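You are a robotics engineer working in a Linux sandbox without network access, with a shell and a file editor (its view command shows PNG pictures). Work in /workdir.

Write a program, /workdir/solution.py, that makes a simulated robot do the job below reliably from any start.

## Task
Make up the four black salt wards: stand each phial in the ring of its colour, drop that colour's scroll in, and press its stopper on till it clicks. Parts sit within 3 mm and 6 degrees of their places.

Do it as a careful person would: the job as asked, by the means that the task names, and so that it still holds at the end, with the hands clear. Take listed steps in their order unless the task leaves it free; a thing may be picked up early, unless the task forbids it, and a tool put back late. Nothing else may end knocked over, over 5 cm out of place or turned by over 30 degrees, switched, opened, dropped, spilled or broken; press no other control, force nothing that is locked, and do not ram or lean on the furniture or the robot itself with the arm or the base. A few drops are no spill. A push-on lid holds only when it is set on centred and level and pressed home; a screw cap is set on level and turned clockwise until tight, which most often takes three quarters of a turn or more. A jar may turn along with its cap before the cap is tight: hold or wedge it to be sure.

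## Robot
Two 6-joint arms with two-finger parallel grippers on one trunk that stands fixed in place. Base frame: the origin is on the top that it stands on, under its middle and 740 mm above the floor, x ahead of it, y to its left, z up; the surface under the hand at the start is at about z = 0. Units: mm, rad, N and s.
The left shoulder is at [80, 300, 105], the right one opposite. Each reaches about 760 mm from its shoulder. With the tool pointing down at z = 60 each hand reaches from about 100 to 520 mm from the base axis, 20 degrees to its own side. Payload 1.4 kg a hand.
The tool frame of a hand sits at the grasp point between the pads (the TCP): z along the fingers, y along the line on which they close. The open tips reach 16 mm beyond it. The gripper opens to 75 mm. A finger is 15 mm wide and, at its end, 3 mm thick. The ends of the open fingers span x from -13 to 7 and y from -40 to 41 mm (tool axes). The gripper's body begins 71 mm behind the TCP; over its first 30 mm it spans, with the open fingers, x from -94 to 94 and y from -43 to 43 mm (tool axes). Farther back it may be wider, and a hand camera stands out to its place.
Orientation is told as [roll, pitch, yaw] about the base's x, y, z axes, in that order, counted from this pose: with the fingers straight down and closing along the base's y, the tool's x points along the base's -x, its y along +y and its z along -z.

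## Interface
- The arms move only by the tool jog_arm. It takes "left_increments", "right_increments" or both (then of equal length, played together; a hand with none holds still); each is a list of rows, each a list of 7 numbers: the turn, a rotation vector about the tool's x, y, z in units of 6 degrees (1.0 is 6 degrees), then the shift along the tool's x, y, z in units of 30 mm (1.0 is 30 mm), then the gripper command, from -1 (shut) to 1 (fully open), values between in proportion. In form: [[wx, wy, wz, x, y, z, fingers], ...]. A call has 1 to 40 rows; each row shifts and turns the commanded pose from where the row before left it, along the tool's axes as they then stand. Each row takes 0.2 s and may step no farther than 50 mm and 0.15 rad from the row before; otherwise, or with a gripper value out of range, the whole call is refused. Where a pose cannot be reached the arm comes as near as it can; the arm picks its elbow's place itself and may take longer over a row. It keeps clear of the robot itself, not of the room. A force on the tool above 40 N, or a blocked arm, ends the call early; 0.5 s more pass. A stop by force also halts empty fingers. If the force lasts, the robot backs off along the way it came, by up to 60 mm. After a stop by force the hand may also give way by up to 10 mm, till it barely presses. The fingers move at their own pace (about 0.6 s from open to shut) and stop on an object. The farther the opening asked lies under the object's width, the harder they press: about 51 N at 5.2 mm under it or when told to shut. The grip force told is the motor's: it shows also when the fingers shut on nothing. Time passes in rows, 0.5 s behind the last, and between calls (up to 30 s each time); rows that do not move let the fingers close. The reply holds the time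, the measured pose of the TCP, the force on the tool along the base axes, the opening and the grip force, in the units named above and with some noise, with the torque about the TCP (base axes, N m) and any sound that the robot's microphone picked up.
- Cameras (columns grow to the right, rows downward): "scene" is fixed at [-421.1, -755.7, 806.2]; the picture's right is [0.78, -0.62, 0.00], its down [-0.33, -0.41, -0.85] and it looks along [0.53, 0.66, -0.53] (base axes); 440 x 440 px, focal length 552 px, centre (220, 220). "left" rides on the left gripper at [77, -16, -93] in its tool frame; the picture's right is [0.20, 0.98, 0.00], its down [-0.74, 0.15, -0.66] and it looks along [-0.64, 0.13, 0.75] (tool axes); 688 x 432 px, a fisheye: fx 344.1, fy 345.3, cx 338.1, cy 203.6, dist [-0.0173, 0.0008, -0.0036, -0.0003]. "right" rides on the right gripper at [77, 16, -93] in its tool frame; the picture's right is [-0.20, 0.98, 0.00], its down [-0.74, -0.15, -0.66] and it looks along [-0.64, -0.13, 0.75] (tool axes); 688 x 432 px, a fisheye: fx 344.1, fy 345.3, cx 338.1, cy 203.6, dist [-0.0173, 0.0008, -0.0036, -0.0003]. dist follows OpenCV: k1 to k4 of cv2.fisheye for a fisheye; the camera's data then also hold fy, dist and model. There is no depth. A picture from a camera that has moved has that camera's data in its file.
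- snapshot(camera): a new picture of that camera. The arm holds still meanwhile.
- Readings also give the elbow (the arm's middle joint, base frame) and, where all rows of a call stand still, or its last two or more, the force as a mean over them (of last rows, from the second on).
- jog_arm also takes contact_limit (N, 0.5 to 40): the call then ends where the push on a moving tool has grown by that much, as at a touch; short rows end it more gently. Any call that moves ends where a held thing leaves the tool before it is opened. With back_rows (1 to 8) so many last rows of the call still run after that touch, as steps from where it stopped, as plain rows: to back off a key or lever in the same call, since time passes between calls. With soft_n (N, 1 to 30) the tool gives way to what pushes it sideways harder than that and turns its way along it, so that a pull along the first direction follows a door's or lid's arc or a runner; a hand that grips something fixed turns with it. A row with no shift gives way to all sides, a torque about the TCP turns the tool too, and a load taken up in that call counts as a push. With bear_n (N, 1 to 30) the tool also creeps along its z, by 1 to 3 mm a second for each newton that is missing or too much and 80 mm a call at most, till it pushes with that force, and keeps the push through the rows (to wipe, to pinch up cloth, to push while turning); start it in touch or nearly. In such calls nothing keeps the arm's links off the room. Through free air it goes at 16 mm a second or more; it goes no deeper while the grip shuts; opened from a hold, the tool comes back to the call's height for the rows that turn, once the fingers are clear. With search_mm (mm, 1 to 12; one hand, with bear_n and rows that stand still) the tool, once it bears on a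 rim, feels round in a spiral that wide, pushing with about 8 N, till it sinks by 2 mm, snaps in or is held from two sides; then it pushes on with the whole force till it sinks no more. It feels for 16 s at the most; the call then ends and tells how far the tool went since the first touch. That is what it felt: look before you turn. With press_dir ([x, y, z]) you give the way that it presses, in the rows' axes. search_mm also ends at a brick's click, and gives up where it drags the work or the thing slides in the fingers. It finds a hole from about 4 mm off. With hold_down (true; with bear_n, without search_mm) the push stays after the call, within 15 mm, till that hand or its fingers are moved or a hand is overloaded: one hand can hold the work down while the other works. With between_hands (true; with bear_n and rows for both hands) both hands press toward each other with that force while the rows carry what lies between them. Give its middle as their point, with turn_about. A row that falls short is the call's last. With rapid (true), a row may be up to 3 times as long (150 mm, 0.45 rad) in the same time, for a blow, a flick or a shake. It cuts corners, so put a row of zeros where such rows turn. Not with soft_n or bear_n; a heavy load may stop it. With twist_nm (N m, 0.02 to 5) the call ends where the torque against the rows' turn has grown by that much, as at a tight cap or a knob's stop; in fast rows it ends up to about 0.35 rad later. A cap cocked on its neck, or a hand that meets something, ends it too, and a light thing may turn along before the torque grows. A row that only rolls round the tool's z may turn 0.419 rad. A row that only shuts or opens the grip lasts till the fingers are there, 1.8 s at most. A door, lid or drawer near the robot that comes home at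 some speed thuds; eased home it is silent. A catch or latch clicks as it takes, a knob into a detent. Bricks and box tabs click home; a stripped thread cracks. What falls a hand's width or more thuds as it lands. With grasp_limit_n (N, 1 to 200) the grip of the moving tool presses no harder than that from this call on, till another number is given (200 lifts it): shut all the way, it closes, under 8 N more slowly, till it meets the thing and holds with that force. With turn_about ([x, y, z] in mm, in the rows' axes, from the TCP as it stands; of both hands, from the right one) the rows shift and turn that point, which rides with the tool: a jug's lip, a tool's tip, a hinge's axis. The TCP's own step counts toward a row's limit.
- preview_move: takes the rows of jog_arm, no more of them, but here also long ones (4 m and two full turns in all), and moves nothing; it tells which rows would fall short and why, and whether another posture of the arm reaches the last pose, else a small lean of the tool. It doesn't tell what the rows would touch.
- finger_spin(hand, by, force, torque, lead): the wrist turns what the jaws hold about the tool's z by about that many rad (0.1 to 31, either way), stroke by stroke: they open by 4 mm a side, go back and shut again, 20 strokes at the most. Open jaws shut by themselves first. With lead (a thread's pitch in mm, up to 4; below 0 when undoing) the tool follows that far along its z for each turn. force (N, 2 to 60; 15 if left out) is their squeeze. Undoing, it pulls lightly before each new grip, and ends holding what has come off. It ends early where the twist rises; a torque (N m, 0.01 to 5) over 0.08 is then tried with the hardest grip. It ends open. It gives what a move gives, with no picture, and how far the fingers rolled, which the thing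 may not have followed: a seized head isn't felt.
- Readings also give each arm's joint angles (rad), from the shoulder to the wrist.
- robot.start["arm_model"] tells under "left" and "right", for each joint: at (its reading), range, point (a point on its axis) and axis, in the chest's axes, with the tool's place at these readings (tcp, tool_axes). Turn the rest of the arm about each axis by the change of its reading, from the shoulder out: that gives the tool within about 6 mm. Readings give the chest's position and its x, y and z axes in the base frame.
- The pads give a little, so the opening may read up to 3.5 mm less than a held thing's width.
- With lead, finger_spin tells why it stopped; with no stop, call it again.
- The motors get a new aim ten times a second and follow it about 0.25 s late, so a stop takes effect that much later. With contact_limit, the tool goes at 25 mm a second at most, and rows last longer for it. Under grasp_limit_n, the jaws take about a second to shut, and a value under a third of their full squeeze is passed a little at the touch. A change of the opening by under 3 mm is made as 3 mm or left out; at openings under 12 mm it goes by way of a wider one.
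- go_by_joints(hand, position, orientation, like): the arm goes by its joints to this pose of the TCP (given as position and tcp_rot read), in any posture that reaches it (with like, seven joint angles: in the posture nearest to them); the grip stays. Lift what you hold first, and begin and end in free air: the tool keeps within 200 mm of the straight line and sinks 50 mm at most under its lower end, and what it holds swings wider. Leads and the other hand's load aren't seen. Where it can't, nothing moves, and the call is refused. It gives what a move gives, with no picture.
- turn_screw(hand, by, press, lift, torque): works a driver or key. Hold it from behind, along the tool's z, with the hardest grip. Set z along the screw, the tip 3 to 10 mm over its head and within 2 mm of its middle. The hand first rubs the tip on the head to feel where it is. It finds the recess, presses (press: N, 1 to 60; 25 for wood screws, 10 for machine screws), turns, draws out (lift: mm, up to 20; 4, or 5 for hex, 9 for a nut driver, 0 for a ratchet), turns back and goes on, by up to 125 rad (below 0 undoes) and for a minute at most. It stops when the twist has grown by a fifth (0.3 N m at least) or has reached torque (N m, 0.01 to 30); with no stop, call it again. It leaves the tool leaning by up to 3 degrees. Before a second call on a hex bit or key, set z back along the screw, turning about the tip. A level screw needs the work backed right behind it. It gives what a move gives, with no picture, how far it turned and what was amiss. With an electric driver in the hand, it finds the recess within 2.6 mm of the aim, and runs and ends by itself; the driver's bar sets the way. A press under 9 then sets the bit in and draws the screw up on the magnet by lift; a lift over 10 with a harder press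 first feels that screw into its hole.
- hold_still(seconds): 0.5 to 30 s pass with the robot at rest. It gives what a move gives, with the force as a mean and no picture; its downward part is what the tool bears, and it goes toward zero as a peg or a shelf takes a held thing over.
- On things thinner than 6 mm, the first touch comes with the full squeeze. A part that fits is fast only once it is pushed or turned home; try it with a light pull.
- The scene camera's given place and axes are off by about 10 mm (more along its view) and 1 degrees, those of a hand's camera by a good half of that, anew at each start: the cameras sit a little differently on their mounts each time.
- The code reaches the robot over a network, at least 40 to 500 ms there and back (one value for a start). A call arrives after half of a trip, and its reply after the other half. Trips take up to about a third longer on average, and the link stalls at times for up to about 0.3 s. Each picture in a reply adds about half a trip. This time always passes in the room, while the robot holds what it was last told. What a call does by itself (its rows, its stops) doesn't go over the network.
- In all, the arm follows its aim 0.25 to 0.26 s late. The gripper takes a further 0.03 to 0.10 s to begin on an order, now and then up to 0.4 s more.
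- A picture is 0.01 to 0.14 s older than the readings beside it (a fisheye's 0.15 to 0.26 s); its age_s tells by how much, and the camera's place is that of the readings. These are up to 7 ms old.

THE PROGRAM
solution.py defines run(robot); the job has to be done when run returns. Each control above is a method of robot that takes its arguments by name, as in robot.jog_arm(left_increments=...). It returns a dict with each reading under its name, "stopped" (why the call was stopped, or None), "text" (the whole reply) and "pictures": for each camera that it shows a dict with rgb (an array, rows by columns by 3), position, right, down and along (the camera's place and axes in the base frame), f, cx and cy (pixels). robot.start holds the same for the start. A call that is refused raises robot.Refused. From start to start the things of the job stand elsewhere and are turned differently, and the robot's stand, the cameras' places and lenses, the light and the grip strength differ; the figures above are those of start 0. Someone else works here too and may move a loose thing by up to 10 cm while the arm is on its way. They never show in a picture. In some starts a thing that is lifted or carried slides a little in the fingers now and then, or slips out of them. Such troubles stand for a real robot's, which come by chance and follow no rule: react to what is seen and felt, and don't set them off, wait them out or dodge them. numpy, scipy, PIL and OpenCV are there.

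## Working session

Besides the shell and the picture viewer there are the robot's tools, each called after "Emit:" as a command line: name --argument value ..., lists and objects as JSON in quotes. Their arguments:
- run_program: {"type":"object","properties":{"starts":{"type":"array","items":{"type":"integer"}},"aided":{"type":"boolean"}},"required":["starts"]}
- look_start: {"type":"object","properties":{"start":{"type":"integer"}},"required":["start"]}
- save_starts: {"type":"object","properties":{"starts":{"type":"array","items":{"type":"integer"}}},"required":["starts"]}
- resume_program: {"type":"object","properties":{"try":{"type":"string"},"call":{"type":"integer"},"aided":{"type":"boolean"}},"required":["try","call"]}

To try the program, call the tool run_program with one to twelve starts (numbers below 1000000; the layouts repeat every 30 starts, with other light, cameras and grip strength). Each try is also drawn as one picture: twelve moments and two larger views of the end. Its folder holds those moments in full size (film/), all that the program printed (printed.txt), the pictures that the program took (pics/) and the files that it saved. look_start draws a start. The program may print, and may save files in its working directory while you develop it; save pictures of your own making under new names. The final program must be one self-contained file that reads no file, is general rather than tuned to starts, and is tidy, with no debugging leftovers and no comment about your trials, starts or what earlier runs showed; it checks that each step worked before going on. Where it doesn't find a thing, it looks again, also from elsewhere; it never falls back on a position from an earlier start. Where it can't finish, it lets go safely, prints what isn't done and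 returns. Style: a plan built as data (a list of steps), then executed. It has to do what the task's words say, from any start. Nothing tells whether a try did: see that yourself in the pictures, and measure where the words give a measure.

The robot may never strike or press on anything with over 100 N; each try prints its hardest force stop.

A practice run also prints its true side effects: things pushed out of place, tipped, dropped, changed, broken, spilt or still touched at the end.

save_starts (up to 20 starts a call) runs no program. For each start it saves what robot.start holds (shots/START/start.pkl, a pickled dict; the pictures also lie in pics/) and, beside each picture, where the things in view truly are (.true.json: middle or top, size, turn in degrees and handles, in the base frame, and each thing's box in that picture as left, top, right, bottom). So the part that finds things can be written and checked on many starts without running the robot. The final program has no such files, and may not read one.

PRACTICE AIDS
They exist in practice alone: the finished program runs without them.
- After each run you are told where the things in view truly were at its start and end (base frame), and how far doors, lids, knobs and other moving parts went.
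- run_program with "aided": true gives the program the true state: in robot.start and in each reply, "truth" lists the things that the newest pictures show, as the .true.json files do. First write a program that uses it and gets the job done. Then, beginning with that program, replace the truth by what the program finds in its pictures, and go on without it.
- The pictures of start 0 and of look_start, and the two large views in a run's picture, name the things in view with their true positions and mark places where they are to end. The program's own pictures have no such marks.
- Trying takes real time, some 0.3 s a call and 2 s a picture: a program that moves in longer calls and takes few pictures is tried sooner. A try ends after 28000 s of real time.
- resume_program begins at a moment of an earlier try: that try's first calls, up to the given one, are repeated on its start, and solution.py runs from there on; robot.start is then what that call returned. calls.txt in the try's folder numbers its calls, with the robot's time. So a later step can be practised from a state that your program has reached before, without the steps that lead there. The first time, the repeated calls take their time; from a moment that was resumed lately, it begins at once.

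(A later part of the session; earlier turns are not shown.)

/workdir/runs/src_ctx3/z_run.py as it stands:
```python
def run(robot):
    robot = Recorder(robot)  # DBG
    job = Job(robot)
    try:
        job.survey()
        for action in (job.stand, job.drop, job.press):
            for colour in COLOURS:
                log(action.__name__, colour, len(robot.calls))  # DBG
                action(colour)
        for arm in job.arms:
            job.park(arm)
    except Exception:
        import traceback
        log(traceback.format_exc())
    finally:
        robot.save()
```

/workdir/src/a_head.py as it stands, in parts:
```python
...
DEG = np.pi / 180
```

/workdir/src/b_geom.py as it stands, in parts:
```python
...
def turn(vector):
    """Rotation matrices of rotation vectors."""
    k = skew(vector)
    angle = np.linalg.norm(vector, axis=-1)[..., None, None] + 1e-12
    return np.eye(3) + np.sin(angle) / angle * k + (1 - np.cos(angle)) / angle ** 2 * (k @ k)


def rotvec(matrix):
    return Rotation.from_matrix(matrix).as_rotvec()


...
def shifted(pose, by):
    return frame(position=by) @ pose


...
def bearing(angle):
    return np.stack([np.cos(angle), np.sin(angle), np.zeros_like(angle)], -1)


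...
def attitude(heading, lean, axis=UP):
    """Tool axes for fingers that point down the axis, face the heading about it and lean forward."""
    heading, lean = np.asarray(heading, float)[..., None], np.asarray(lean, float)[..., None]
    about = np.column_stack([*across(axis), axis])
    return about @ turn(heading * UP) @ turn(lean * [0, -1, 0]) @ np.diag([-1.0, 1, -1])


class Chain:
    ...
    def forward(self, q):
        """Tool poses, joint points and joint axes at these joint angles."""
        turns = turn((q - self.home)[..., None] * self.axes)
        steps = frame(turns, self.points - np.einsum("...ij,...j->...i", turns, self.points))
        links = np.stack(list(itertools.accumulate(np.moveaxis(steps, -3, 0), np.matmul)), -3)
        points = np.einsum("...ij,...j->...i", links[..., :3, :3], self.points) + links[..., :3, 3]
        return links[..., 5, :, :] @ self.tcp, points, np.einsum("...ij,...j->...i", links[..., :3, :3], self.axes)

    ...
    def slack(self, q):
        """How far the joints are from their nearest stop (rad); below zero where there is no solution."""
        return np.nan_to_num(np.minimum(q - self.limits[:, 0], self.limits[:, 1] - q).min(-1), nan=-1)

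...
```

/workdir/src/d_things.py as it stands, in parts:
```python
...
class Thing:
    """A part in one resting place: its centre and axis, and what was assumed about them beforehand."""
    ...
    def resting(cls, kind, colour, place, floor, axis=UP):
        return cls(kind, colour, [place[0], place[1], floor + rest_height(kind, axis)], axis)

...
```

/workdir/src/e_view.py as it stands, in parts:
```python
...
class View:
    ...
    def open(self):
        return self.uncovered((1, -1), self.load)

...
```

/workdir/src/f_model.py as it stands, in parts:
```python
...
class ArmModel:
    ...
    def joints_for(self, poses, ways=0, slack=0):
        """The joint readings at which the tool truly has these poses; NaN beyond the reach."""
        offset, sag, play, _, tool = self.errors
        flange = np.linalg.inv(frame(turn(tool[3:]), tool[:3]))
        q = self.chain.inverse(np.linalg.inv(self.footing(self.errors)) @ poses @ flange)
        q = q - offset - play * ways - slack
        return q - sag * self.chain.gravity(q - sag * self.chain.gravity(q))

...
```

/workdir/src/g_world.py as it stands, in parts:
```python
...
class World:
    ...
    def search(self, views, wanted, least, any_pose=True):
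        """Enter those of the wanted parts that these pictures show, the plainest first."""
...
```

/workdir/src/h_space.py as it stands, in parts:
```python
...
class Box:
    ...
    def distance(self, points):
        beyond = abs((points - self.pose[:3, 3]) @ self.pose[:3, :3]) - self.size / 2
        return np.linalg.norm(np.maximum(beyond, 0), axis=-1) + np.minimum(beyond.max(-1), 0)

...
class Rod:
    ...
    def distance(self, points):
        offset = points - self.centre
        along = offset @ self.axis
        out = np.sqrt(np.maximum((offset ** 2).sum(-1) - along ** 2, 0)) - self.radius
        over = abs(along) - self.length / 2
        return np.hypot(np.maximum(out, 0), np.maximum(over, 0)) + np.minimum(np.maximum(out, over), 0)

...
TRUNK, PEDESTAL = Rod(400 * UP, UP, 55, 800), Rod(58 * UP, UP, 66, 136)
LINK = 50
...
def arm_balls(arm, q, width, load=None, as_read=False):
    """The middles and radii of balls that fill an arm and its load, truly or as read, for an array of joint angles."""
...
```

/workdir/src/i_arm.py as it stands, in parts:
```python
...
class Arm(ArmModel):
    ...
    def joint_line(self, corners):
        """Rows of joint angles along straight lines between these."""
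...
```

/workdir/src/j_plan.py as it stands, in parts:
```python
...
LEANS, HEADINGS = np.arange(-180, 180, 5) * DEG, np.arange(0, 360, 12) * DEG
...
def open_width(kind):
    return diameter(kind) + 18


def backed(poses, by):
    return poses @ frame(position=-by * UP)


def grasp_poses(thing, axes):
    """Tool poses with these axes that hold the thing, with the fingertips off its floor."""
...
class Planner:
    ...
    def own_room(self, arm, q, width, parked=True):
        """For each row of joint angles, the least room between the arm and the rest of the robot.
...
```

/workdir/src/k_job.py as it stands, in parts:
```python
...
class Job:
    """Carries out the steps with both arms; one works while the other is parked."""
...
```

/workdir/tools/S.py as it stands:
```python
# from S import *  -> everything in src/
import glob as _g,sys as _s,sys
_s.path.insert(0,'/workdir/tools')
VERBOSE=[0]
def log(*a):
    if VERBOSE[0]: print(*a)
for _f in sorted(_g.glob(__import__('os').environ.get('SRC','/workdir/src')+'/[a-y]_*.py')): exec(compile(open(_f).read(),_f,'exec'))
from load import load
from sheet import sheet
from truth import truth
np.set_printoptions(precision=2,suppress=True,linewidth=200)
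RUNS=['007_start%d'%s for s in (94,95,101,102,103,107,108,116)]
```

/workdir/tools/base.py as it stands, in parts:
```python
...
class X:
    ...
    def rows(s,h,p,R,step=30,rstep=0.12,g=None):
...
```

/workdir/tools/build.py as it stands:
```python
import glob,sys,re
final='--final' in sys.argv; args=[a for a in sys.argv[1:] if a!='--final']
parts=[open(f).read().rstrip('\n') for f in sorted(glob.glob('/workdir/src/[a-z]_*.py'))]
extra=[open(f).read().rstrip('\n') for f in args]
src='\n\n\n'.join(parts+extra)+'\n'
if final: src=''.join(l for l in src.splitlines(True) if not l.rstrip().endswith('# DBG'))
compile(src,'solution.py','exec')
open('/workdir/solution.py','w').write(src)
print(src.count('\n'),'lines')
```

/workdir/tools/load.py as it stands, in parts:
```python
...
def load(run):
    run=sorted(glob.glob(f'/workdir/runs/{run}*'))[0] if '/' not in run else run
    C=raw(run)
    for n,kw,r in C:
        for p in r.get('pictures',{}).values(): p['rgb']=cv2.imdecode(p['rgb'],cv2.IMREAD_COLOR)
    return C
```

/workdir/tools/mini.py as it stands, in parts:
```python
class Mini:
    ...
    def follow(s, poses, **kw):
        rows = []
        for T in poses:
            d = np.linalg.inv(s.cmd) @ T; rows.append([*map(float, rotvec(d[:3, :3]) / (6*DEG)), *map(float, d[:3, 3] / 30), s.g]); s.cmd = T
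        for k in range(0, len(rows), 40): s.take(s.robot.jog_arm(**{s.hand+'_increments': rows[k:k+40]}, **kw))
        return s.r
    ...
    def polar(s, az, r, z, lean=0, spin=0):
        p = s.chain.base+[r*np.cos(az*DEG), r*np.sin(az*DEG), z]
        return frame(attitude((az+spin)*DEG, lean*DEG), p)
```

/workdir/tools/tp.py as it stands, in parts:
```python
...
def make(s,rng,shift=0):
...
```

```bash
cd /workdir/tools && python3 - <<'E'
from tp import *
J=make(25,np.random.default_rng(0)); W,P=J.world,J.planner; a=J.arms[1]; OUT=[]
for r in (60,68,76,84,92,100):
    t=Thing.resting('stopper','blue',a.chain.base+r*bearing(21*DEG),0); W.things[t.key]=t; out=[]
    for sl in (0,15,22,30,40):
        ax=attitude(HEADINGS[None],LEANS[:,None],t.axis).reshape(-1,3,3)
        ax=np.concatenate([turn(s*DEG*np.cross(ax[...,1],t.axis))@ax for s in (sl,-sl)])
        p=grasp_poses(t,ax); p=p[p[:,2,2]<-.15]; q=a.joints_for(p); ok=a.chain.slack(q)>3*DEG; p,q=p[ok],q[ok]
        m,rad=arm_balls(a,q,open_width('stopper')); fl=(m[...,2]-rad).min(-1); ok=fl>0.5; p,q,m=p[ok],q[ok],m[ok]
        g=np.where(rad==LINK,999,PEDESTAL.distance(m-a.chain.base)-rad); own=P.own_room(a,q,open_width('stopper')); i=own.argmax()
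        out.append('%d: %.1f (hard %.0f r%.0f)'%(sl,own[i],g[i].min(),rad[g[i].argmin()]))
    print(r,' | '.join(out))
st,out=pickle.load(open('../runs/018_start0/probe.pkl','rb'))
for tag,poses,r in out:
    if tag[0]=='own' and tag[3]==20 and abs(tag[2])==90 and tag[1] in(-20,0,20,40):
        m=re.search(r'row (\d+)',r['text']); print(tag,'last',poses[-1,0,3]-60,'first bad',m and poses[int(m[1])-1,0,3]-60,r['text'][:0])
print(r['text'][:600],r.keys())
E
```

```text
60 0: -2.9 (hard -24 r21) | 15: -2.1 (hard -19 r21) | 22: -2.0 (hard -18 r21) | 30: -1.6 (hard -13 r21) | 40: -1.8 (hard -12 r21)
68 0: -2.2 (hard -18 r21) | 15: -1.7 (hard -13 r21) | 22: -1.2 (hard -6 r2) | 30: -0.8 (hard -6 r21) | 40: -0.9 (hard -4 r21)
76 0: -1.7 (hard -12 r21) | 15: -0.9 (hard -8 r21) | 22: -0.5 (hard -1 r21) | 30: -0.0 (hard 4 r2) | 40: 0.1 (hard 4 r2)
84 0: -0.9 (hard -7 r21) | 15: -0.1 (hard 2 r21) | 22: 0.2 (hard 7 r2) | 30: 1.6 (hard 7 r2) | 40: 2.5 (hard 7 r2)
92 0: -0.2 (hard -4 r21) | 15: 1.4 (hard 6 r2) | 22: 2.7 (hard 8 r2) | 30: 5.9 (hard 11 r2) | 40: 10.2 (hard 15 r2)
100 0: 1.1 (hard 8 r2) | 15: 6.1 (hard 11 r2) | 22: 9.6 (hard 14 r2) | 30: 13.5 (hard 19 r2) | 40: 15.7 (hard 21 r2)
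('own', -20, 90, 20) last 95.9 first bad 119.9 
('own', -20, -90, 20) last 95.9 first bad 113.9 
('own', 0, 90, 20) last 95.9 first bad 125.9 
('own', 0, -90, 20) last 95.9 first bad 119.9 
('own', 20, 90, 20) last 95.9 first bad 125.9 
('own', 20, -90, 20) last 95.9 first bad 125.9 
('own', 40, 90, 20) last 185.9 first bad None 
('own', 40, -90, 20) last 185.9 first bad None 
left hand would fall short: row 1, 2, 3, 4, 5, 6, 7, 8, 9, 10, 11, 12, 13, 14, 15, 16, 17, 18, 19, 20, 21, 22, 23, 24, 25, 26, 27, 28, 29, 30, 31, 32, 33, 34, 35, 36, 37, 38, 39 (row 1: the arm would meet the robot's body; short by 52.0 mm and 0.175 rad; no clear posture reaches the last pose from here) dict_keys(['stopped', 'text', 'left hand would fall short'])
```

```bash
cd /workdir && cat > tools/probe2.py <<'E'
def log(*a): pass
def run(robot):
    import pickle
    J=Job(robot); P=J.planner; a=J.arms[1]; OUT=[]
    a.opening=open_width('stopper'); a.follow(a.joint_line([a.q,a.polar(10,200,150,0)]))
    for r in (68,76,84,92,100,110):
        t=Thing.resting('stopper','blue',a.chain.base+r*bearing(21*DEG),0)
        for sl in (0,20,30,40):
            ax=attitude(HEADINGS[None],LEANS[:,None],t.axis).reshape(-1,3,3)
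            ax=np.concatenate([turn(s*DEG*np.cross(ax[...,1],t.axis))@ax for s in {sl,-sl}])
            p=grasp_poses(t,ax); p=p[p[:,2,2]<-.15]; q=a.joints_for(p); qh=a.joints_for(backed(p,35)); ok=(a.chain.slack(q)>3*DEG)&(a.chain.slack(qh)>3*DEG); p,q,qh=p[ok],q[ok],qh[ok]
            m,rad=arm_balls(a,q,a.opening); ok=(m[...,2]-rad).min(-1)>0.5; p,q,qh=p[ok],q[ok],qh[ok]
            own=np.array([P.own_room(a,x,a.opening) for x in (qh,q)]); order=np.argsort(-own.min(0))
            for i in order[[0,1,2,3,5,7,10,14,20,28]]:
                poses=a.chain.forward(np.array([qh[i],q[i]]))[0]; rows=[]
                for s,e in itertools.pairwise([a.command,shifted(poses[0],60*bearing(21*DEG)),*poses]):
                    d=np.linalg.inv(s)@e; rows.append([*rotvec(d[:3,:3])/(6*DEG),*d[:3,3]/30,a.opening/37.5-1])
                OUT.append((r,sl,own[:,i],p[i],qh[i],q[i],robot.preview_move(right_increments=np.array(rows).tolist())['text']))
    pickle.dump(OUT,open('probe.pkl','wb'))
E
python3 tools/build.py tools/probe2.py
```

```text
2213 lines
```

```bash
cd /workdir && ls && cat tools/probe2.py && cat src/j_plan.py
```

```text
exp
pics
runs
shots
solution.py
src
start0
tools
v
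def log(*a): pass
def run(robot):
    import pickle
    J=Job(robot); P=J.planner; a=J.arms[1]; OUT=[]
    a.opening=open_width('stopper'); a.follow(a.joint_line([a.q,a.polar(10,200,150,0)]))
    for r in (68,76,84,92,100,110):
        t=Thing.resting('stopper','blue',a.chain.base+r*bearing(21*DEG),0)
        for sl in (0,20,30,40):
            ax=attitude(HEADINGS[None],LEANS[:,None],t.axis).reshape(-1,3,3)
            ax=np.concatenate([turn(s*DEG*np.cross(ax[...,1],t.axis))@ax for s in {sl,-sl}])
            p=grasp_poses(t,ax); p=p[p[:,2,2]<-.15]; q=a.joints_for(p); qh=a.joints_for(backed(p,35)); ok=(a.chain.slack(q)>3*DEG)&(a.chain.slack(qh)>3*DEG); p,q,qh=p[ok],q[ok],qh[ok]
            m,rad=arm_balls(a,q,a.opening); ok=(m[...,2]-rad).min(-1)>0.5; p,q,qh=p[ok],q[ok],qh[ok]
            own=np.array([P.own_room(a,x,a.opening) for x in (qh,q)]); order=np.argsort(-own.min(0))
            for i in order[[0,1,2,3,5,7,10,14,20,28]]:
                poses=a.chain.forward(np.array([qh[i],q[i]]))[0]; rows=[]
                for s,e in itertools.pairwise([a.command,shifted(poses[0],60*bearing(21*DEG)),*poses]):
                    d=np.linalg.inv(s)@e; rows.append([*rotvec(d[:3,:3])/(6*DEG),*d[:3,3]/30,a.opening/37.5-1])
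                OUT.append((r,sl,own[:,i],p[i],qh[i],q[i],robot.preview_move(right_increments=np.array(rows).tolist())['text']))
    pickle.dump(OUT,open('probe.pkl','wb'))
# ---------------------------------------------------------------- choosing grasps and ways

@dataclass
class Grip:
    """How a kind of part is held: where along its axis, how far along the fingers, how hard, and from how far."""
    height: float
    depth: float
    force: float
    rise: float


GRIPS = {"phial": Grip(25, 7, 30, 50), "scroll": Grip(14, 7, 12, 35), "stopper": Grip(0.5, 10, 200, 35)}
LEANS, HEADINGS = np.arange(-180, 180, 5) * DEG, np.arange(0, 360, 12) * DEG
HOP_COST, DRAG = 5.0, 24.0
PRESSES = (5, 11, 18, 25, 31, 37)

# Ways round an obstacle: the tool raised and drawn in by so many mm, or the joints turned back by so much.
DETOURS = [(25, 0), (60, 0), (100, 0), (25, 40), (60, 50), (100, 70), (70, 120), (130, 130), (0, 80)]
LIFTS = np.array([[0, 0, 15, 0, 0, 0], [0, 0, 32, 0, 0, 0], [0, 14, 0, 0, 0, 0], [0, 14, 20, 0, 0, 0]]) * DEG

# Tool poses round each arm's waist: azimuth, radius, height, lean and spin.
SURVEY = {
    "right": [(0, 320, 160, 10, 0), (-35, 320, 160, 10, 0), (-65, 170, 150, 0, -10), (-25, 150, 150, 0, 0),
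              (15, 150, 150, 0, 0), (50, 150, 150, 0, 10), (75, 170, 150, 0, -45), (55, 320, 160, 10, 0),
              (25, 330, 160, 10, 40), (25, 340, 130, 0, -20), (-5, 340, 160, 10, 0), (0, 300, 170, 30, 0),
              (-30, 220, 170, 10, 0)],
    "left": [(0, 338, 170, 12, 0), (-5, 300, 170, 10, 35), (-8, 200, 160, 0, 45), (-15, 190, 160, 0, -10),
             (-50, 190, 160, 0, 0), (-70, 190, 160, 0, 40), (-55, 300, 170, 10, 0), (-30, 320, 170, 10, -40),
             (-25, 300, 180, 30, 0), (-10, 260, 170, 10, 40)],
}
AHEAD = (0, 150, 230, 25, 0)
PARKED = {"left": AHEAD, "right": (-45, *AHEAD[1:])}


def diameter(kind):
    return 2 * max(radius for radius, _ in BODIES[kind])


def open_width(kind):
    return diameter(kind) + 18


def backed(poses, by):
    return poses @ frame(position=-by * UP)


def grasp_poses(thing, axes):
    """Tool poses with these axes that hold the thing, with the fingertips off its floor."""
    grip = GRIPS[thing.kind]
    poses = frame(axes, thing.centre + grip.height * thing.axis - grip.depth * axes[..., 2])
    tips = np.array([[x, side * open_width(thing.kind) / 2, 16] for x in FINGER_OUTLINE[1:3, 0] for side in (-1, 1)])
    poses[..., 2, 3] += np.maximum(thing.floor + 2.5 - apply(poses, tips)[..., 2].min(-1), 0)
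    return poses


def holding_poses(load, target, axes):
    """Tool poses, as near to these axes as may be, that bring the load to the target."""
    axes = align(axes @ load.axis, target.axis) @ axes
    return frame(axes, target.centre - axes @ load.centre)


@dataclass
class Hop:
    """One pick and place: the arm, its grasp, where the part is to go and whether that is its goal."""
    arm: Arm
    thing: Thing
    grasp: np.ndarray
    target: Thing
    final: bool
    cost: float


class Planner:
    """Chooses grasps, places and ways that keep clear of all that is known."""

    def __init__(self, world):
        self.world = world
        self.tried = []

    def rods(self, ignored):
        things = self.world.things.values()
        return [Rod.round(thing) for thing in things if thing.kind != "ring" and thing.key not in ignored]

    def own_room(self, arm, q, width, parked=True):
        """For each row of joint angles, the least room between the arm and the rest of the robot.

        The other arm may count as parked. The robot stops short of itself, so the last millimetres count little.
        """
        middles, radii = arm_balls(arm, q, width, as_read=True)
        links, other = radii == LINK, self.world.arms[1 - self.world.arms.index(arm)]
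        gaps = [PEDESTAL.distance(middles - base) for base in (arm.chain.base, other.chain.base)]
        gaps += [np.linalg.norm(middles[:, :, None] - middles[:, None, links][:, :, :4], axis=-1).min(-1) - 40]
        posture = other.polar(*PARKED[other.hand]) if parked else other.q
        (centres,), sizes = arm_balls(other, posture[None], other.width)
        bulk = cKDTree(np.vstack([centres[sizes > 15], centres[0]])).query(middles, distance_upper_bound=160)[0] - 50
        gaps = np.min([np.where(links, np.inf, np.min(gaps, 0)), bulk, TRUNK.distance(middles) + 14], 0) - radii
        return np.maximum(gaps - np.minimum(radii, 17), gaps / 8).min(-1)

    def clearances(self, arm, q, width, ignored=(), load=None, parked=False):
        """For each row of joint angles, the least room round the arm; the fingertips may come nearer to floors."""
        world = self.world
        middles, radii = arm_balls(arm, q, width, load)
        floors = np.min([middles[..., 2], *(box.distance(middles) for box in world.boxes.values())], 0)
        room = [np.where(radii < 4, 4 * floors - 3 * radii, floors), world.left_limit - middles[..., 1]]
        room += [rod.distance(middles) for rod in self.rods(ignored)]
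        room += [world.leaflet.distance(middles) + 3] if world.leaflet else []
        return np.minimum((np.min(room, 0) - radii).min(-1), self.own_room(arm, q, width, parked))

    def least_room(self, arm, stages, width, ignored):
        """The least room round the arm over the stages of each move, with the other arm parked."""
        return np.min([self.clearances(arm, q, width, ignored, parked=True) for q in stages], 0)

    def rate(self, arm, poses, thing):
        """The cost of taking or leaving the thing with each of these tool poses; infinite where that won't do.

        A pose like one that has been tried in vain costs more.
        """
        rise, flat = GRIPS[thing.kind].rise, poses.reshape(-1, 4, 4)
        costs = np.full(len(flat), np.inf)
        ignored = [key for key, other in self.world.things.items() if other.colour == thing.colour
                   and (key == thing.key or np.linalg.norm((other.centre - thing.centre)[:2]) < 10)]
        rows = np.flatnonzero((flat[:, 2, 2] < -0.15) & (abs(flat[:, 2, 1]) < 0.4))
        q = [arm.joints_for(p) for p in (flat[rows], backed(flat[rows], rise), shifted(flat[rows], 0.8 * rise * UP))]
        pressed = thing.kind == "stopper" and thing.floor > 2 * HOLDER[2]
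        q = np.array(q + [arm.pressing(q[0], PRESSES[-2] * pressed)])
        slack = arm.chain.slack(q).min(0)
        rows, q, slack = rows[slack > 3 * DEG], q[:, slack > 3 * DEG], slack[slack > 3 * DEG]
        if len(rows):
            room = self.least_room(arm, q[:2], open_width(thing.kind), ignored)
            if pressed:
                room = np.minimum(room, self.own_room(arm, q[3], diameter(thing.kind)))
            lean = np.arctan2(-flat[rows, 2, 0], -flat[rows, 2, 2])
            cost = ((lean - 20 * DEG) / (18 * DEG)) ** 2
            cost += (np.maximum(14 - room, 0) / 6) ** 2 + 3 * np.maximum(2.5 - room, 0)
            cost += (np.maximum(12 * DEG - slack, 0) / (7 * DEG)) ** 2 + (flat[rows, 2, 1] / 0.2) ** 2
            cost += (((q[0] - arm.ready)[:, 4:] / [50 * DEG, 110 * DEG]) ** 2).sum(1)
            for pose in (pose for hand, key, pose in self.tried if (hand, key) == (arm, thing.key)):
                cost += 2.5 * np.exp(-(((flat[rows] - pose) / [0.5, 0.5, 0.5, 30]) ** 2).sum((1, 2)))
            costs[rows] = np.where(room > 0, cost, np.inf)
        return costs.reshape(poses.shape[:-2])

    def station(self, thing):
        """For each arm and lean to the thing's axis, the cost of its best grasp; also those grasps."""
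        poses = grasp_poses(thing, attitude(HEADINGS[None], LEANS[:, None], thing.axis))
        costs = np.array([self.rate(arm, poses, thing) for arm in self.world.arms])
        return costs.min(2), poses[np.arange(len(LEANS)), costs.argmin(2)]

    def openness(self, thing, spots):
        """How much room a part would have at these places on the table."""
        world = self.world
        room = [np.linalg.norm((spots - other.centre)[:, :2], axis=1) - 15
                for other in world.things.values() if other.key != thing.key]
        room += [1.5 * abs(box.footprint(spots)) if name == "stopper board" else box.footprint(spots)
                 for name, box in world.boxes.items()]
        room += [PEDESTAL.distance(spots - arm.chain.base) for arm in world.arms]
        return np.min(room + ([world.leaflet.distance(spots) - 40] if world.leaflet else []), 0)

    def free_spots(self, thing, count):
        """Well spread, roomy places between the boards' middles, or on a board, to set a part down."""
        ys = [box.pose[1, 3] for box in self.world.boxes.values()]
        spots = lattice(np.arange(200, 480, 15.0), np.arange(min(ys) - 60, max(ys) - 60, 15.0)).reshape(-1, 3)
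        room, chosen = self.openness(thing, spots), []
        while len(chosen) < count and room.max() > 28:
            chosen.append(spots[room.argmax()])
            room[np.linalg.norm(spots - chosen[-1], axis=1) < 90] = 0
        return [spot + self.world.floor_at(spot) * UP for spot in chosen]

    def drag(self, thing):
        """An arm (or None), a tool pose with the fingertips astride a part's top, and a short way into the open."""
        world, ways = self.world, DRAG * bearing(HEADINGS)
        body = Rod.round(thing).balls()[:, :3] + ways[:, None]
        solids = self.rods([thing.key]) + [box for box in world.boxes.values() if box.size[2] > thing.floor + 5]
        room = np.min([solid.distance(body) for solid in filter(None, [*solids, world.leaflet])], (0, 2))
        way, axes = ways[room.argmax()], attitude(HEADINGS[None], LEANS[:, None], thing.axis).reshape(-1, 3, 3)
        axes = axes[axes[:, 2, 2] < -0.85]
        poses = frame(axes, thing.centre - (0.9 * rest_height(thing.kind, -thing.axis) + 16) * axes[..., 2])
        options = [(-np.inf, None, None)]
        for arm in world.arms:
            q = np.array([arm.joints_for(shifted(poses, shift)) for shift in (0 * way, way, 35 * UP)])
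            rows = np.flatnonzero(arm.chain.slack(q).min(0) > 5 * DEG)
            if len(rows):
                room = self.least_room(arm, q[:, rows], diameter(thing.kind) / 2, [thing.key])
                options += [(min(gap, 6) - 6 * abs(pose[2, 1]), arm, pose)
                            for gap, pose in zip(room, poses[rows]) if gap > 0]
        return *max(options, key=lambda option: option[0])[1:], way

    def first_hop(self, thing, goal):
        """The first of the hops that bring a part to its goal most easily, by way of free spots if need be."""
        departure, grasps = self.station(thing)
        onward = [(self.station(goal)[0] * (2.5 if thing.kind == "phial" else 1), goal, None)]
        if (departure + onward[0][0]).min() > HOP_COST + 1:
            axes = [UP] if thing.upright else [UP, *bearing(np.arange(0, 360, 60) * DEG)]
            axes += [-UP] if thing.axis[2] < -0.3 else []
            stops = [Thing.resting(*thing.key, spot, spot[2], axis)
                     for spot in self.free_spots(thing, 5) for axis in axes]
            stations = [self.station(stop) for stop in stops]
            tips = range(-3, 4) if thing.kind == "stopper" else [0]
            for _ in range(3):
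                best = np.min([costs for costs, *_ in onward], 0)
                del onward[1:]
                for (stop, (costs, poses)), tip in itertools.product(zip(stops, stations), tips):
                    rest = (costs + best).min() + HOP_COST + 0.15 * tip ** 2
                    onward.append((np.roll(costs, tip, 1) + rest, stop, np.roll(poses, tip, 1)))
        totals = departure + np.array([costs for costs, *_ in onward])
        choice, hand, lean = np.unravel_index(totals.argmin(), totals.shape)
        _, target, poses = onward[choice]
        grasp = grasps[hand, lean]
        if choice:
            axis = poses[hand, lean, :3, :3] @ grasp[:3, :3].T @ thing.axis
            target = Thing.resting(*thing.key, target.centre, target.floor, axis)
        log("   hop", thing, HANDS[hand], "lean", round(LEANS[lean] / DEG), "cost", totals.min().round(1), "direct", (departure + onward[0][0]).min().round(1), "to", target.state.round(1))  # DBG
        return Hop(self.world.arms[hand], thing, grasp, target, choice == 0, totals.min())

    def placings(self, arm, target):
        """The cost of the best tool pose that brings the arm's load to the target, and that pose."""
        pose = holding_poses(arm.load, target, arm.tool[:3, :3])
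        axes = turn(np.arange(0, 360, 6)[:, None] * DEG * target.axis) @ pose[:3, :3]
        poses = frame(axes, target.centre - axes @ arm.load.centre)
        costs = self.rate(arm, poses, target)
        return costs.min(), poses[costs.argmin()]

    def placing(self, arm, target):
        cost, pose = self.placings(arm, target)
        if not np.isfinite(cost):
            raise Setback(f"there is no room to put the {target}")
        self.tried.append((arm, target.key, pose))
        return pose

    def refuge(self, arm):
        """The easiest way to leave the arm's load on a free spot."""
        axes = [UP, *bearing(np.arange(0, 360, 45) * DEG)]
        for gap in (0, 12, 35):
            stops = [Thing.resting(*arm.load.key, spot, spot[2] + gap, axis)
                     for spot in self.free_spots(arm.load, 8) for axis in axes]
            costs = [self.placings(arm, stop)[0] + 30 * (not stop.upright) for stop in stops]
            if np.isfinite(costs).any():
                return stops[np.argmin(costs)]
        raise Setback(f"there is no room to set the {arm.load} down")

    def roomy(self, arm, pose, room=15):
        """Whether the arm reaches this pose with room to spare, once the other arm is out of the way."""
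        q = arm.joints_for(pose[None])
        reached = arm.chain.slack(q)[0] > 3 * DEG
        return reached and self.clearances(arm, q, arm.opening, load=arm.load, parked=True)[0] > room

    def vantages(self, place):
        """Arms and tool poses from which a camera has a good view of a place, the handiest first."""
        found = []
        for arm, spin in itertools.product(self.world.arms, (0, 45, -45)):
            heading, radius = arm.chain.azimuth(place) + spin * DEG, np.linalg.norm((place - arm.chain.base)[:2])
            for back, height, lean in ((50, 150, 10), (90, 170, 15), (70, 220, 15), (150, 200, 25), (220, 240, 25)):
                position = place * [1, 1, 0] - back * bearing(heading) + (height + arm.overhang) * UP
                pose = frame(attitude(heading, lean * DEG), position)
                if self.roomy(arm, pose):
                    found.append((np.linalg.norm((pose - arm.tool)[:3, 3]) + radius + back + abs(spin), arm, pose))
                    break
        return [(arm, pose) for _, arm, pose in sorted(found, key=lambda vantage: vantage[0])]

    def route(self, arm, goal):
        """Rows of joint angles that lead to the goal with the most room, and that tip a held phial little."""
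        def detours(q):
            pose = arm.chain.forward(q)[0]
            inward = -bearing(arm.chain.azimuth(pose[:3, 3]))
            vias = arm.chain.inverse(np.array([shifted(pose, up * UP + pull * inward) for up, pull in DETOURS]))
            vias = np.vstack([vias, q - LIFTS])
            return [q, *vias[arm.chain.slack(vias) > 2 * DEG]]

        def places(q):
            return arm.chain.forward(q)[0][:, :3, 3]

        def tipping(q):
            return np.arccos(min(*arm.true_tool(q, 0)[:, 2, :3] @ arm.load.axis, 1)) / DEG

        if not np.isfinite(goal).all():
            raise Setback(f"a pose is beyond the {arm.hand} arm's reach")
        width = max(arm.width, arm.opening)
        ends = np.array([arm.q, goal])
        room_at_ends = self.clearances(arm, ends, width, load=arm.load)
        wanted, allowances = min(22, *np.maximum(room_at_ends, 0) + 6), np.array([max(12, 6 - room_at_ends[0]), 12])
        options = [np.array([arm.q, first, second, goal]) for first in detours(arm.q) for second in detours(goal)]
        options.sort(key=lambda corners: np.linalg.norm(np.diff(places(corners), axis=0), axis=1).sum())
        best = -np.inf, None
        for corners in options:
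            path = arm.joint_line(corners)
            fine = np.vstack([path, (path[1:] + path[:-1]) / 2])
            gaps = np.linalg.norm(places(fine)[:, None] - places(ends), axis=2)
            room = (self.clearances(arm, fine, width, load=arm.load) + (allowances * np.exp(-gaps / 25)).max(1)).min()
            if arm.load and arm.load.kind == "phial":
                room = min(room, 25 + max(20, tipping(ends)) - tipping(path))
            best = max(best, (room, path), key=lambda option: option[0])
            if room > wanted:
                break
        log("   route room", round(best[0], 1), "rows", len(best[1]))  # DBG
        if best[0] < 2:
            raise Setback(f"the {arm.hand} arm finds no free way")
        return best[1]
```

```bash
cd /workdir && cat src/k_job.py src/z_run.py
```

```text
# ---------------------------------------------------------------- the job

# Where to aim, one go after another, if a part catches on a rim: mm outward and sideways.
ASIDE = [(0, 0), (0, 0), (1.2, 0), (-1.2, 0), (0, 1), (0, -1), (2.4, 0), (-2.4, 0)]


class Job:
    """Carries out the steps with both arms; one works while the other is parked."""

    def __init__(self, robot):
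        self.arms = [Arm(robot, hand) for hand in HANDS]
        self.world = World(self.arms)
        self.planner = Planner(self.world)
        self.clicked = set()

    # Moving and looking

    def park(self, arm, pose=None):
        q = arm.polar(*pose or PARKED[arm.hand])
        if abs(arm.q - q).max() > 5 * DEG:
            arm.follow(self.planner.route(arm, q))

    def travel(self, arm, pose):
        self.park(self.arms[1 - self.arms.index(arm)])
        arm.slack = np.zeros(6)
        arm.follow(self.planner.route(arm, arm.joints_for(pose[None])[0]))

    def look(self, arm, strict=False):
        """Take a picture and take in what it shows."""
        view = arm.snapshot()
        if arm.load:
            load = view.find_load()
            if strict and not load:
                raise Setback(f"the {arm.load} does not show in the hand")
            arm.load = view.load = load or arm.load
        self.world.observe(view)
        arm.slack = view.slack
        return view

    def survey(self):
        """Picture the table with each hand in turn, and find the parts."""
        for arm in reversed(self.arms):
            views = []
            with contextlib.suppress(Setback):
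                for pose in SURVEY[arm.hand]:
                    arm.follow(arm.joint_line([arm.q, arm.polar(*pose)]))
                    views.append(arm.snapshot())
                arm.follow(arm.joint_line([arm.q, arm.polar(*PARKED[arm.hand])]))
            arm.find_fingers(views or [arm.snapshot()])
            log("fingers", (arm.mount - arm.told_mount)[:3, 3].round(1))  # DBG
            self.world.views += views
        self.world.take_stock()

    def tour(self, place):
        """Yield pictures of a place from several sides, then of the whole table."""
        stops = [] if place is None else self.planner.vantages(place)[:4]
        stops += [(arm, shifted(arm.true_tool(arm.polar(*pose), 0), arm.overhang * UP))
                  for arm in reversed(self.arms) for pose in SURVEY[arm.hand]]
        for arm, pose in stops:
            if self.planner.roomy(arm, pose):
                self.travel(arm, pose)
                yield self.look(arm)

    def review(self):
        """Look over the whole table again."""
        self.world.renew(list(self.tour(None)))

    def locate(self, kind, colour):
        """A part's pose; if that isn't known, the part is looked for from at least two sides."""
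        world, key, views = self.world, (kind, colour), []
        last = world.last_seen.get(key)
        for view in () if key in world.things else self.tour(last and last.centre):
            views.append(view)
            log("  locate", key, last and last.centre)  # DBG
            if len(views) > 1:
                world.search(views[-6:], world.loose(colour), 0.5 if len(views) > 3 else 0.65)
            home = world.home(*key)
            if home and key not in world.things and world.votes(home, views) > 1:
                world.things[key] = home
            if key in world.things:
                break
        if key not in world.things:
            world.renew(views)
        if key not in world.things:
            raise Lost(f"the {colour} {kind} is nowhere to be seen")
        return world.things[key]

    def locate_holder(self):
        """Find the holder anew by its rings, and with it all that stands in it."""
        world, riders, views = self.world, self.world.riders, []
        log("  locate holder")  # DBG
        for view in self.tour(np.mean([thing.centre for thing in riders], 0) if riders else None):
            views.append(view)
            world.boxes.pop("holder", None)
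            for thing in riders:
                world.forget(thing.key)
            world.search(views[-6:], {("ring", colour) for colour in COLOURS}, 0.55)
            world.carry_along(riders)
            if world.fit_holder(views[-6:]):
                return
        raise Lost("the holder is nowhere to be seen")

    def inspect(self):
        """Look at the holder from several sides; find it anew if it has moved, and forget what has left it."""
        world, views = self.world, []
        if "holder" in world.boxes:
            views = list(itertools.islice(self.tour(world.boxes["holder"].pose[:3, 3]), 3))
        if len([view for view in world.views_of(world.riders) if view in views]) < 2:
            self.locate_holder()
            views = world.views[-2:]
        for thing in world.riders:
            if thing.kind != "ring" and world.votes(thing, views) < 0:
                log("  inspect forgets", thing)  # DBG
                world.forget(thing.key)

    # Handling a part

    def goal(self, kind, colour):
        """Where a part is to be let go."""
        if self.world.home(kind, colour) is None:
            raise Setback(f"the {colour} {FITS[kind].taker} has left its place")
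        taker = self.world.things[FITS[kind].taker, colour]
        mouth = taker.centre + taker.axis * BODIES[taker.kind][-1][1]
        return Thing(kind, colour, mouth + UP * (rest_height(kind, UP) - FITS[kind].entry))

    def recheck(self, arm, old):
        """A part's pose by a picture from just above it; it has to be about as thought."""
        self.look(arm)
        self.world.reconsider(self.world.things[old.key])
        thing = self.world.things.get(old.key)
        if thing and thing.kind == "scroll":
            thing = Thing(*old.key, thing.centre, thing.axis * np.copysign(1, thing.axis @ old.axis))
        if thing: log("   shift", (thing.state - old.state).round(2), "at", thing.state.round(2))  # DBG
        if not thing or np.linalg.norm(thing.centre - old.centre) > 8 or thing.axis @ old.axis < np.cos(12 * DEG):
            raise Setback(f"the {old} is not where it seemed")
        return thing

    def drag(self, thing):
        """Pull a part that lies too close to something into the open."""
        arm, pose, way = self.planner.drag(thing)
        if arm is None or (thing.upright and thing.kind != "stopper"):
            self.world.forget(thing.key)
            raise Setback(f"no grasp brings the {thing} to its place")
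        log("   drag", thing, arm.hand, pose[:3, 2].round(2), way.round(1))  # DBG
        arm.opening = diameter(thing.kind) / 2
        self.travel(arm, shifted(pose, 35 * UP))
        pose = shifted(pose, self.recheck(arm, thing).centre - thing.centre - 3 * UP)
        self.world.forget(thing.key)
        for gap in (20, 9):
            arm.move(shifted(pose, gap * UP))
        arm.follow(np.vstack([arm.line(arm.tool, pose, 3), arm.line(pose, shifted(pose, way), 4)]), touching=True)
        log("   dragged", arm.miss(pose).round(1), arm.force, arm.width)  # DBG
        arm.move(shifted(arm.tool, 35 * UP))

    def pick(self, hop):
        """Grip and lift a part, and make sure that it is in the hand."""
        arm, grip, world, key = hop.arm, GRIPS[hop.thing.kind], self.world, hop.thing.key
        self.planner.tried.append((arm, key, hop.grasp))
        arm.opening = open_width(hop.thing.kind)
        self.travel(arm, backed(hop.grasp, grip.rise))
        thing = self.recheck(arm, hop.thing)
        grasp = grasp_poses(thing, align(hop.thing.axis, thing.axis) @ hop.grasp[:3, :3])
        for share in (0.6, 0.3, 0.12):
            arm.move(backed(grasp, share * grip.rise))
        arm.move(grasp, touching=True)
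        log("   at grasp", (arm.miss(grasp) @ grasp[:3, :3]).round(1))  # DBG
        world.forget(key)
        arm.grip(0, grip.force)
        log("   gripped", arm.width, arm.reply[f"{arm.hand}_grip_force"], (arm.miss(grasp) @ grasp[:3, :3]).round(1))  # DBG
        if not -5 < arm.width - diameter(thing.kind) < 2:
            raise Setback(f"the fingers missed the {thing}")
        load = thing.carried(np.linalg.inv(arm.tool))
        arm.load = Thing(*key, load.centre * [1, 0, 1], unit(load.axis * [1, 0, 1]))
        while (rest := thing.centre[2] + 0.8 * grip.rise - arm.load.carried(arm.tool).centre[2]) > 10:
            arm.move(shifted(arm.tool, rest * UP))
            self.look(arm, strict=True)

    def release(self, arm):
        """Let the load go and back away from it."""
        left, arm.load = arm.load.carried(arm.tool), None
        self.world.last_seen[left.key] = left
        arm.grip(open_width(left.kind))
        arm.move(backed(arm.tool, GRIPS[left.kind].rise))

    def set_down(self, arm, target):
        """Leave the load on a free spot."""
        pose = self.planner.placing(arm, target)
        self.travel(arm, shifted(pose, 0.8 * GRIPS[target.kind].rise * UP))
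        self.look(arm)
        pose = holding_poses(arm.load, target, pose[:3, :3])
        for gap in (14, 6):
            arm.move(shifted(pose, gap * UP))
        arm.move(shifted(pose, -UP), 3, touching=True)
        log("   set down", arm.miss(pose).round(1), arm.force)  # DBG
        self.release(arm)
        self.locate(*target.key)

    def fetch(self, kind, colour):
        """Take a part in a hand that can bring it to its goal."""
        for _ in range(5):
            target = self.goal(kind, colour)
            arm = next((arm for arm in self.arms if arm.load), None)
            if arm is None:
                thing = self.locate(kind, colour)
                ends = (1, -1) if kind == "scroll" and not thing.upright else (1,)
                hop = min((self.planner.first_hop(Thing(kind, colour, thing.centre, end * thing.axis), target)
                           for end in ends), key=lambda hop: hop.cost)
                if not np.isfinite(hop.cost):
                    self.drag(thing)
                    continue
                self.pick(hop)
                if hop.final:
                    return hop.arm
                self.set_down(hop.arm, hop.target)
            elif np.isfinite(self.planner.placings(arm, target)[0]):
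                return arm
            else:
                self.set_down(arm, self.planner.refuge(arm))
        raise Setback(f"the {colour} {kind} won't come to lie well")

    def aim(self, arm, pose, aside=(0, 0)):
        """The tool pose like this one that brings the load to its goal, moved outward and sideways by so much."""
        pose = holding_poses(arm.load, self.goal(*arm.load.key), pose[:3, :3])
        log("   aim", arm.miss(pose).round(1), "lean", round(np.arccos(-pose[2, 2]) / DEG), self.goal(*arm.load.key).centre.round(1))  # DBG
        return shifted(pose, turn(arm.chain.azimuth(pose[:3, 3]) * UP) @ [*aside, 0])

    def approach(self, arm):
        """Bring the load over its opening, making sure that this is still there; returns the tool's goal pose."""
        world, (kind, colour), fit = self.world, arm.load.key, FITS[arm.load.kind]

        def votes():
            view = self.look(arm, strict=True)
            return world.votes(world.things[fit.taker, colour], [view])

        for inspected in (False, True):
            pose = self.planner.placing(arm, self.goal(kind, colour))
            hover = shifted(pose, (fit.entry + 16) * UP)
            afar = backed(hover, 50)
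            self.travel(arm, afar if self.planner.roomy(arm, afar, 5) else hover)
            trust = votes()
            if trust >= 0 or inspected:
                arm.move(shifted(self.aim(arm, pose), (fit.entry + 12) * UP))
                trust += 2 * votes()
            log("   trust", trust)  # DBG
            if trust > 0 or inspected:
                return pose
            self.inspect()

    def insert(self, arm):
        """Lower the load into its opening, aiming a little aside if it catches; returns the tool's goal pose."""
        pose, fit, arm.sounds = self.approach(arm), FITS[arm.load.kind], ""
        for aside in ASIDE:
            pose = self.aim(arm, pose, aside)
            arm.settle(shifted(pose, (fit.entry + 4) * UP), fit.tolerance)
            arm.move(shifted(arm.tool, -(arm.miss(pose)[2] - fit.entry + 8) * UP), 4, touching=True)
            log("   entering", aside, (arm.miss(pose) @ turn(arm.chain.azimuth(pose[:3, 3]) * UP) - fit.entry * UP).round(1), round(arm.force, 1))  # DBG
            if arm.miss(pose)[2] < fit.entry - 4.3:
                return pose
            arm.move(shifted(pose, (fit.entry + 16) * UP))
            self.look(arm, strict=True)
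        trouble = Setback(f"the {arm.load} won't go into the {fit.taker}")
        self.let_go()
        raise trouble

    def confirm(self, arm, kind, colour):
        """Make sure that a picture, from here or from farther back, shows the part in its place."""
        world = self.world
        home = world.things[kind, colour] = world.home(kind, colour)
        farther = itertools.islice(self.tour(home.centre), 3)
        if not any(world.votes(home, [view]) > 0 for view in itertools.chain([self.look(arm)], farther)):
            world.forget(home.key)
            raise Setback(f"the {home} is not in its place")
        log("   in place", (home.state - home.expected).round(2))  # DBG

    # The steps

    def stand(self, arm, pose):
        arm.move(shifted(arm.tool, -(arm.miss(pose)[2] - 0.5) * UP), 5, touching=True)
        log("   down", arm.miss(pose).round(1), round(arm.force, 1))  # DBG
        if arm.miss(pose)[2] > 8:
            raise Setback(f"the {arm.load} jams in its ring")
        self.release(arm)

    def drop(self, arm, pose):
        arm.move(shifted(arm.tool, -arm.miss(pose)[2] * UP), 5, touching=True)
        log("   down", arm.miss(pose).round(1), round(arm.force, 1))  # DBG
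        self.release(arm)

    def press(self, arm, pose):
        """Press harder and harder until the stopper is heard to click."""
        q = arm.line(arm.tool, shifted(arm.tool, -arm.miss(pose)[2] * UP))[-1]
        with contextlib.suppress(Setback):
            for force in itertools.takewhile(lambda _: "snap" not in arm.sounds, PRESSES):
                arm.bear(q, force)
                log("   bear", force, arm.miss(pose).round(1), arm.reply[f"{arm.hand}_contact_force"], arm.width, arm.sounds)  # DBG
                height = arm.miss(pose)[2]
                if height > 2.5 or (height < -8 and arm.force < 4):
                    break
        with contextlib.suppress(Setback):
            arm.bear(q, 0)
        log("   eased", arm.miss(pose).round(1), round(arm.force, 1))  # DBG
        if "snap" not in arm.sounds:
            raise Setback(f"the {arm.load} did not click")
        self.clicked.add(arm.load.colour)
        self.release(arm)

    def done(self, step):
        return self.world.at_home(step.kind, step.colour) and (step.action != "press" or step.colour in self.clicked)

    def carry_out(self, step):
        key = step.kind, step.colour
        self.let_go(keep=key)
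        if self.world.home(*key) is None or "holder" not in self.world.boxes:
            self.locate_holder()
        if not any(arm.load for arm in self.arms):
            self.locate(*key)
        if not self.done(step):
            arm = self.fetch(*key)
            getattr(self, step.action)(arm, self.insert(arm))
            self.confirm(arm, *key)

    def recover(self):
        """After a setback: give up a part that is no longer held, and get the hands into free air."""
        for arm in self.arms:
            if arm.load and not arm.width > diameter(arm.load.kind) - 5:
                self.world.last_seen[arm.load.key], arm.load = arm.load.carried(arm.tool), None
            if arm.load is None and arm.opening == 0:
                arm.grip(open_width("stopper"))
            raised = shifted(arm.tool, 35 * UP)
            for pose in () if arm.tool[2, 3] > 140 else [raised] if arm.load else [backed(arm.tool, 40), raised]:
                with contextlib.suppress(Setback):
                    arm.move(pose, touching=True)
                    break

    def let_go(self, keep=None):
        """Set down whatever else is in a hand."""
        for arm in self.arms:
            if arm.load and arm.load.key != keep:
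                self.set_down(arm, self.planner.refuge(arm))

    def abandon(self):
        """Lower what could not be set down on a free spot until it rests on something, and let it go."""
        for arm in (arm for arm in self.arms if arm.load):
            load = arm.load.carried(arm.tool)
            with contextlib.suppress(Setback):
                arm.send([shifted(arm.reading, (self.world.floor_at(load.centre) - load.floor) * UP)], contact_limit=6)
            self.release(arm)
# ---------------------------------------------------------------- the plan

@dataclass(frozen=True)
class Step:
    action: str
    kind: str
    colour: str


PLAN = [Step(action, kind, colour) for action, kind in (("stand", "phial"), ("drop", "scroll"), ("press", "stopper"))
        for colour in COLOURS]
ROUNDS, ATTEMPTS = 5, 4


def attempt(robot, task, *arguments):
    """Run a task; returns the trouble that stopped it, if any. A fit that breaks down on a poor picture is one too."""
    try:
        task(*arguments)
    except (Setback, robot.Refused, ValueError, LookupError, cv2.error) as trouble:
        if not isinstance(trouble, Setback): import traceback; log(traceback.format_exc())  # DBG
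        print(f"setback: {trouble}")
        log("  SETBACK", trouble)  # DBG
        return trouble
    return None


def due(job, step):
    """Whether the step is the next one for its ward."""
    return step is next((other for other in PLAN if other.colour == step.colour and not job.done(other)), None)


def persist(robot, job, step):
    """Try a step until it is done; after every second setback, set the part down and check the holder."""
    for number in range(1, ATTEMPTS + 1):
        log(step.action, step.colour, len(robot.calls))  # DBG
        trouble = attempt(robot, job.carry_out, step)
        if trouble:
            attempt(robot, job.recover)
        if trouble and number % 2 == 0:
            attempt(robot, job.let_go)
            attempt(robot, job.inspect)
        if isinstance(trouble, Lost) or not due(job, step):
            break


def run(robot):
    robot = Recorder(robot)  # DBG
    try: main(robot)  # DBG
    except Exception: import traceback; log(traceback.format_exc()); print(traceback.format_exc())  # DBG
    finally: robot.save()  # DBG
def main(robot):  # DBG
    job = Job(robot)
    for number in range(ROUNDS):
        attempt(robot, job.review if number else job.survey)
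        for step in PLAN:
            if due(job, step):
                persist(robot, job, step)
        attempt(robot, job.let_go)
        attempt(robot, job.inspect)
        if all(job.done(step) for step in PLAN):
            break
    attempt(robot, job.abandon)
    for arm in job.arms:
        attempt(robot, job.park, arm, AHEAD)
    for step in PLAN:
        if not job.done(step):
            print(f"not done: {step.action} the {step.colour} {step.kind}")
    log("LEFT", [(step.kind, step.colour) for step in PLAN if not job.done(step)])  # DBG
```

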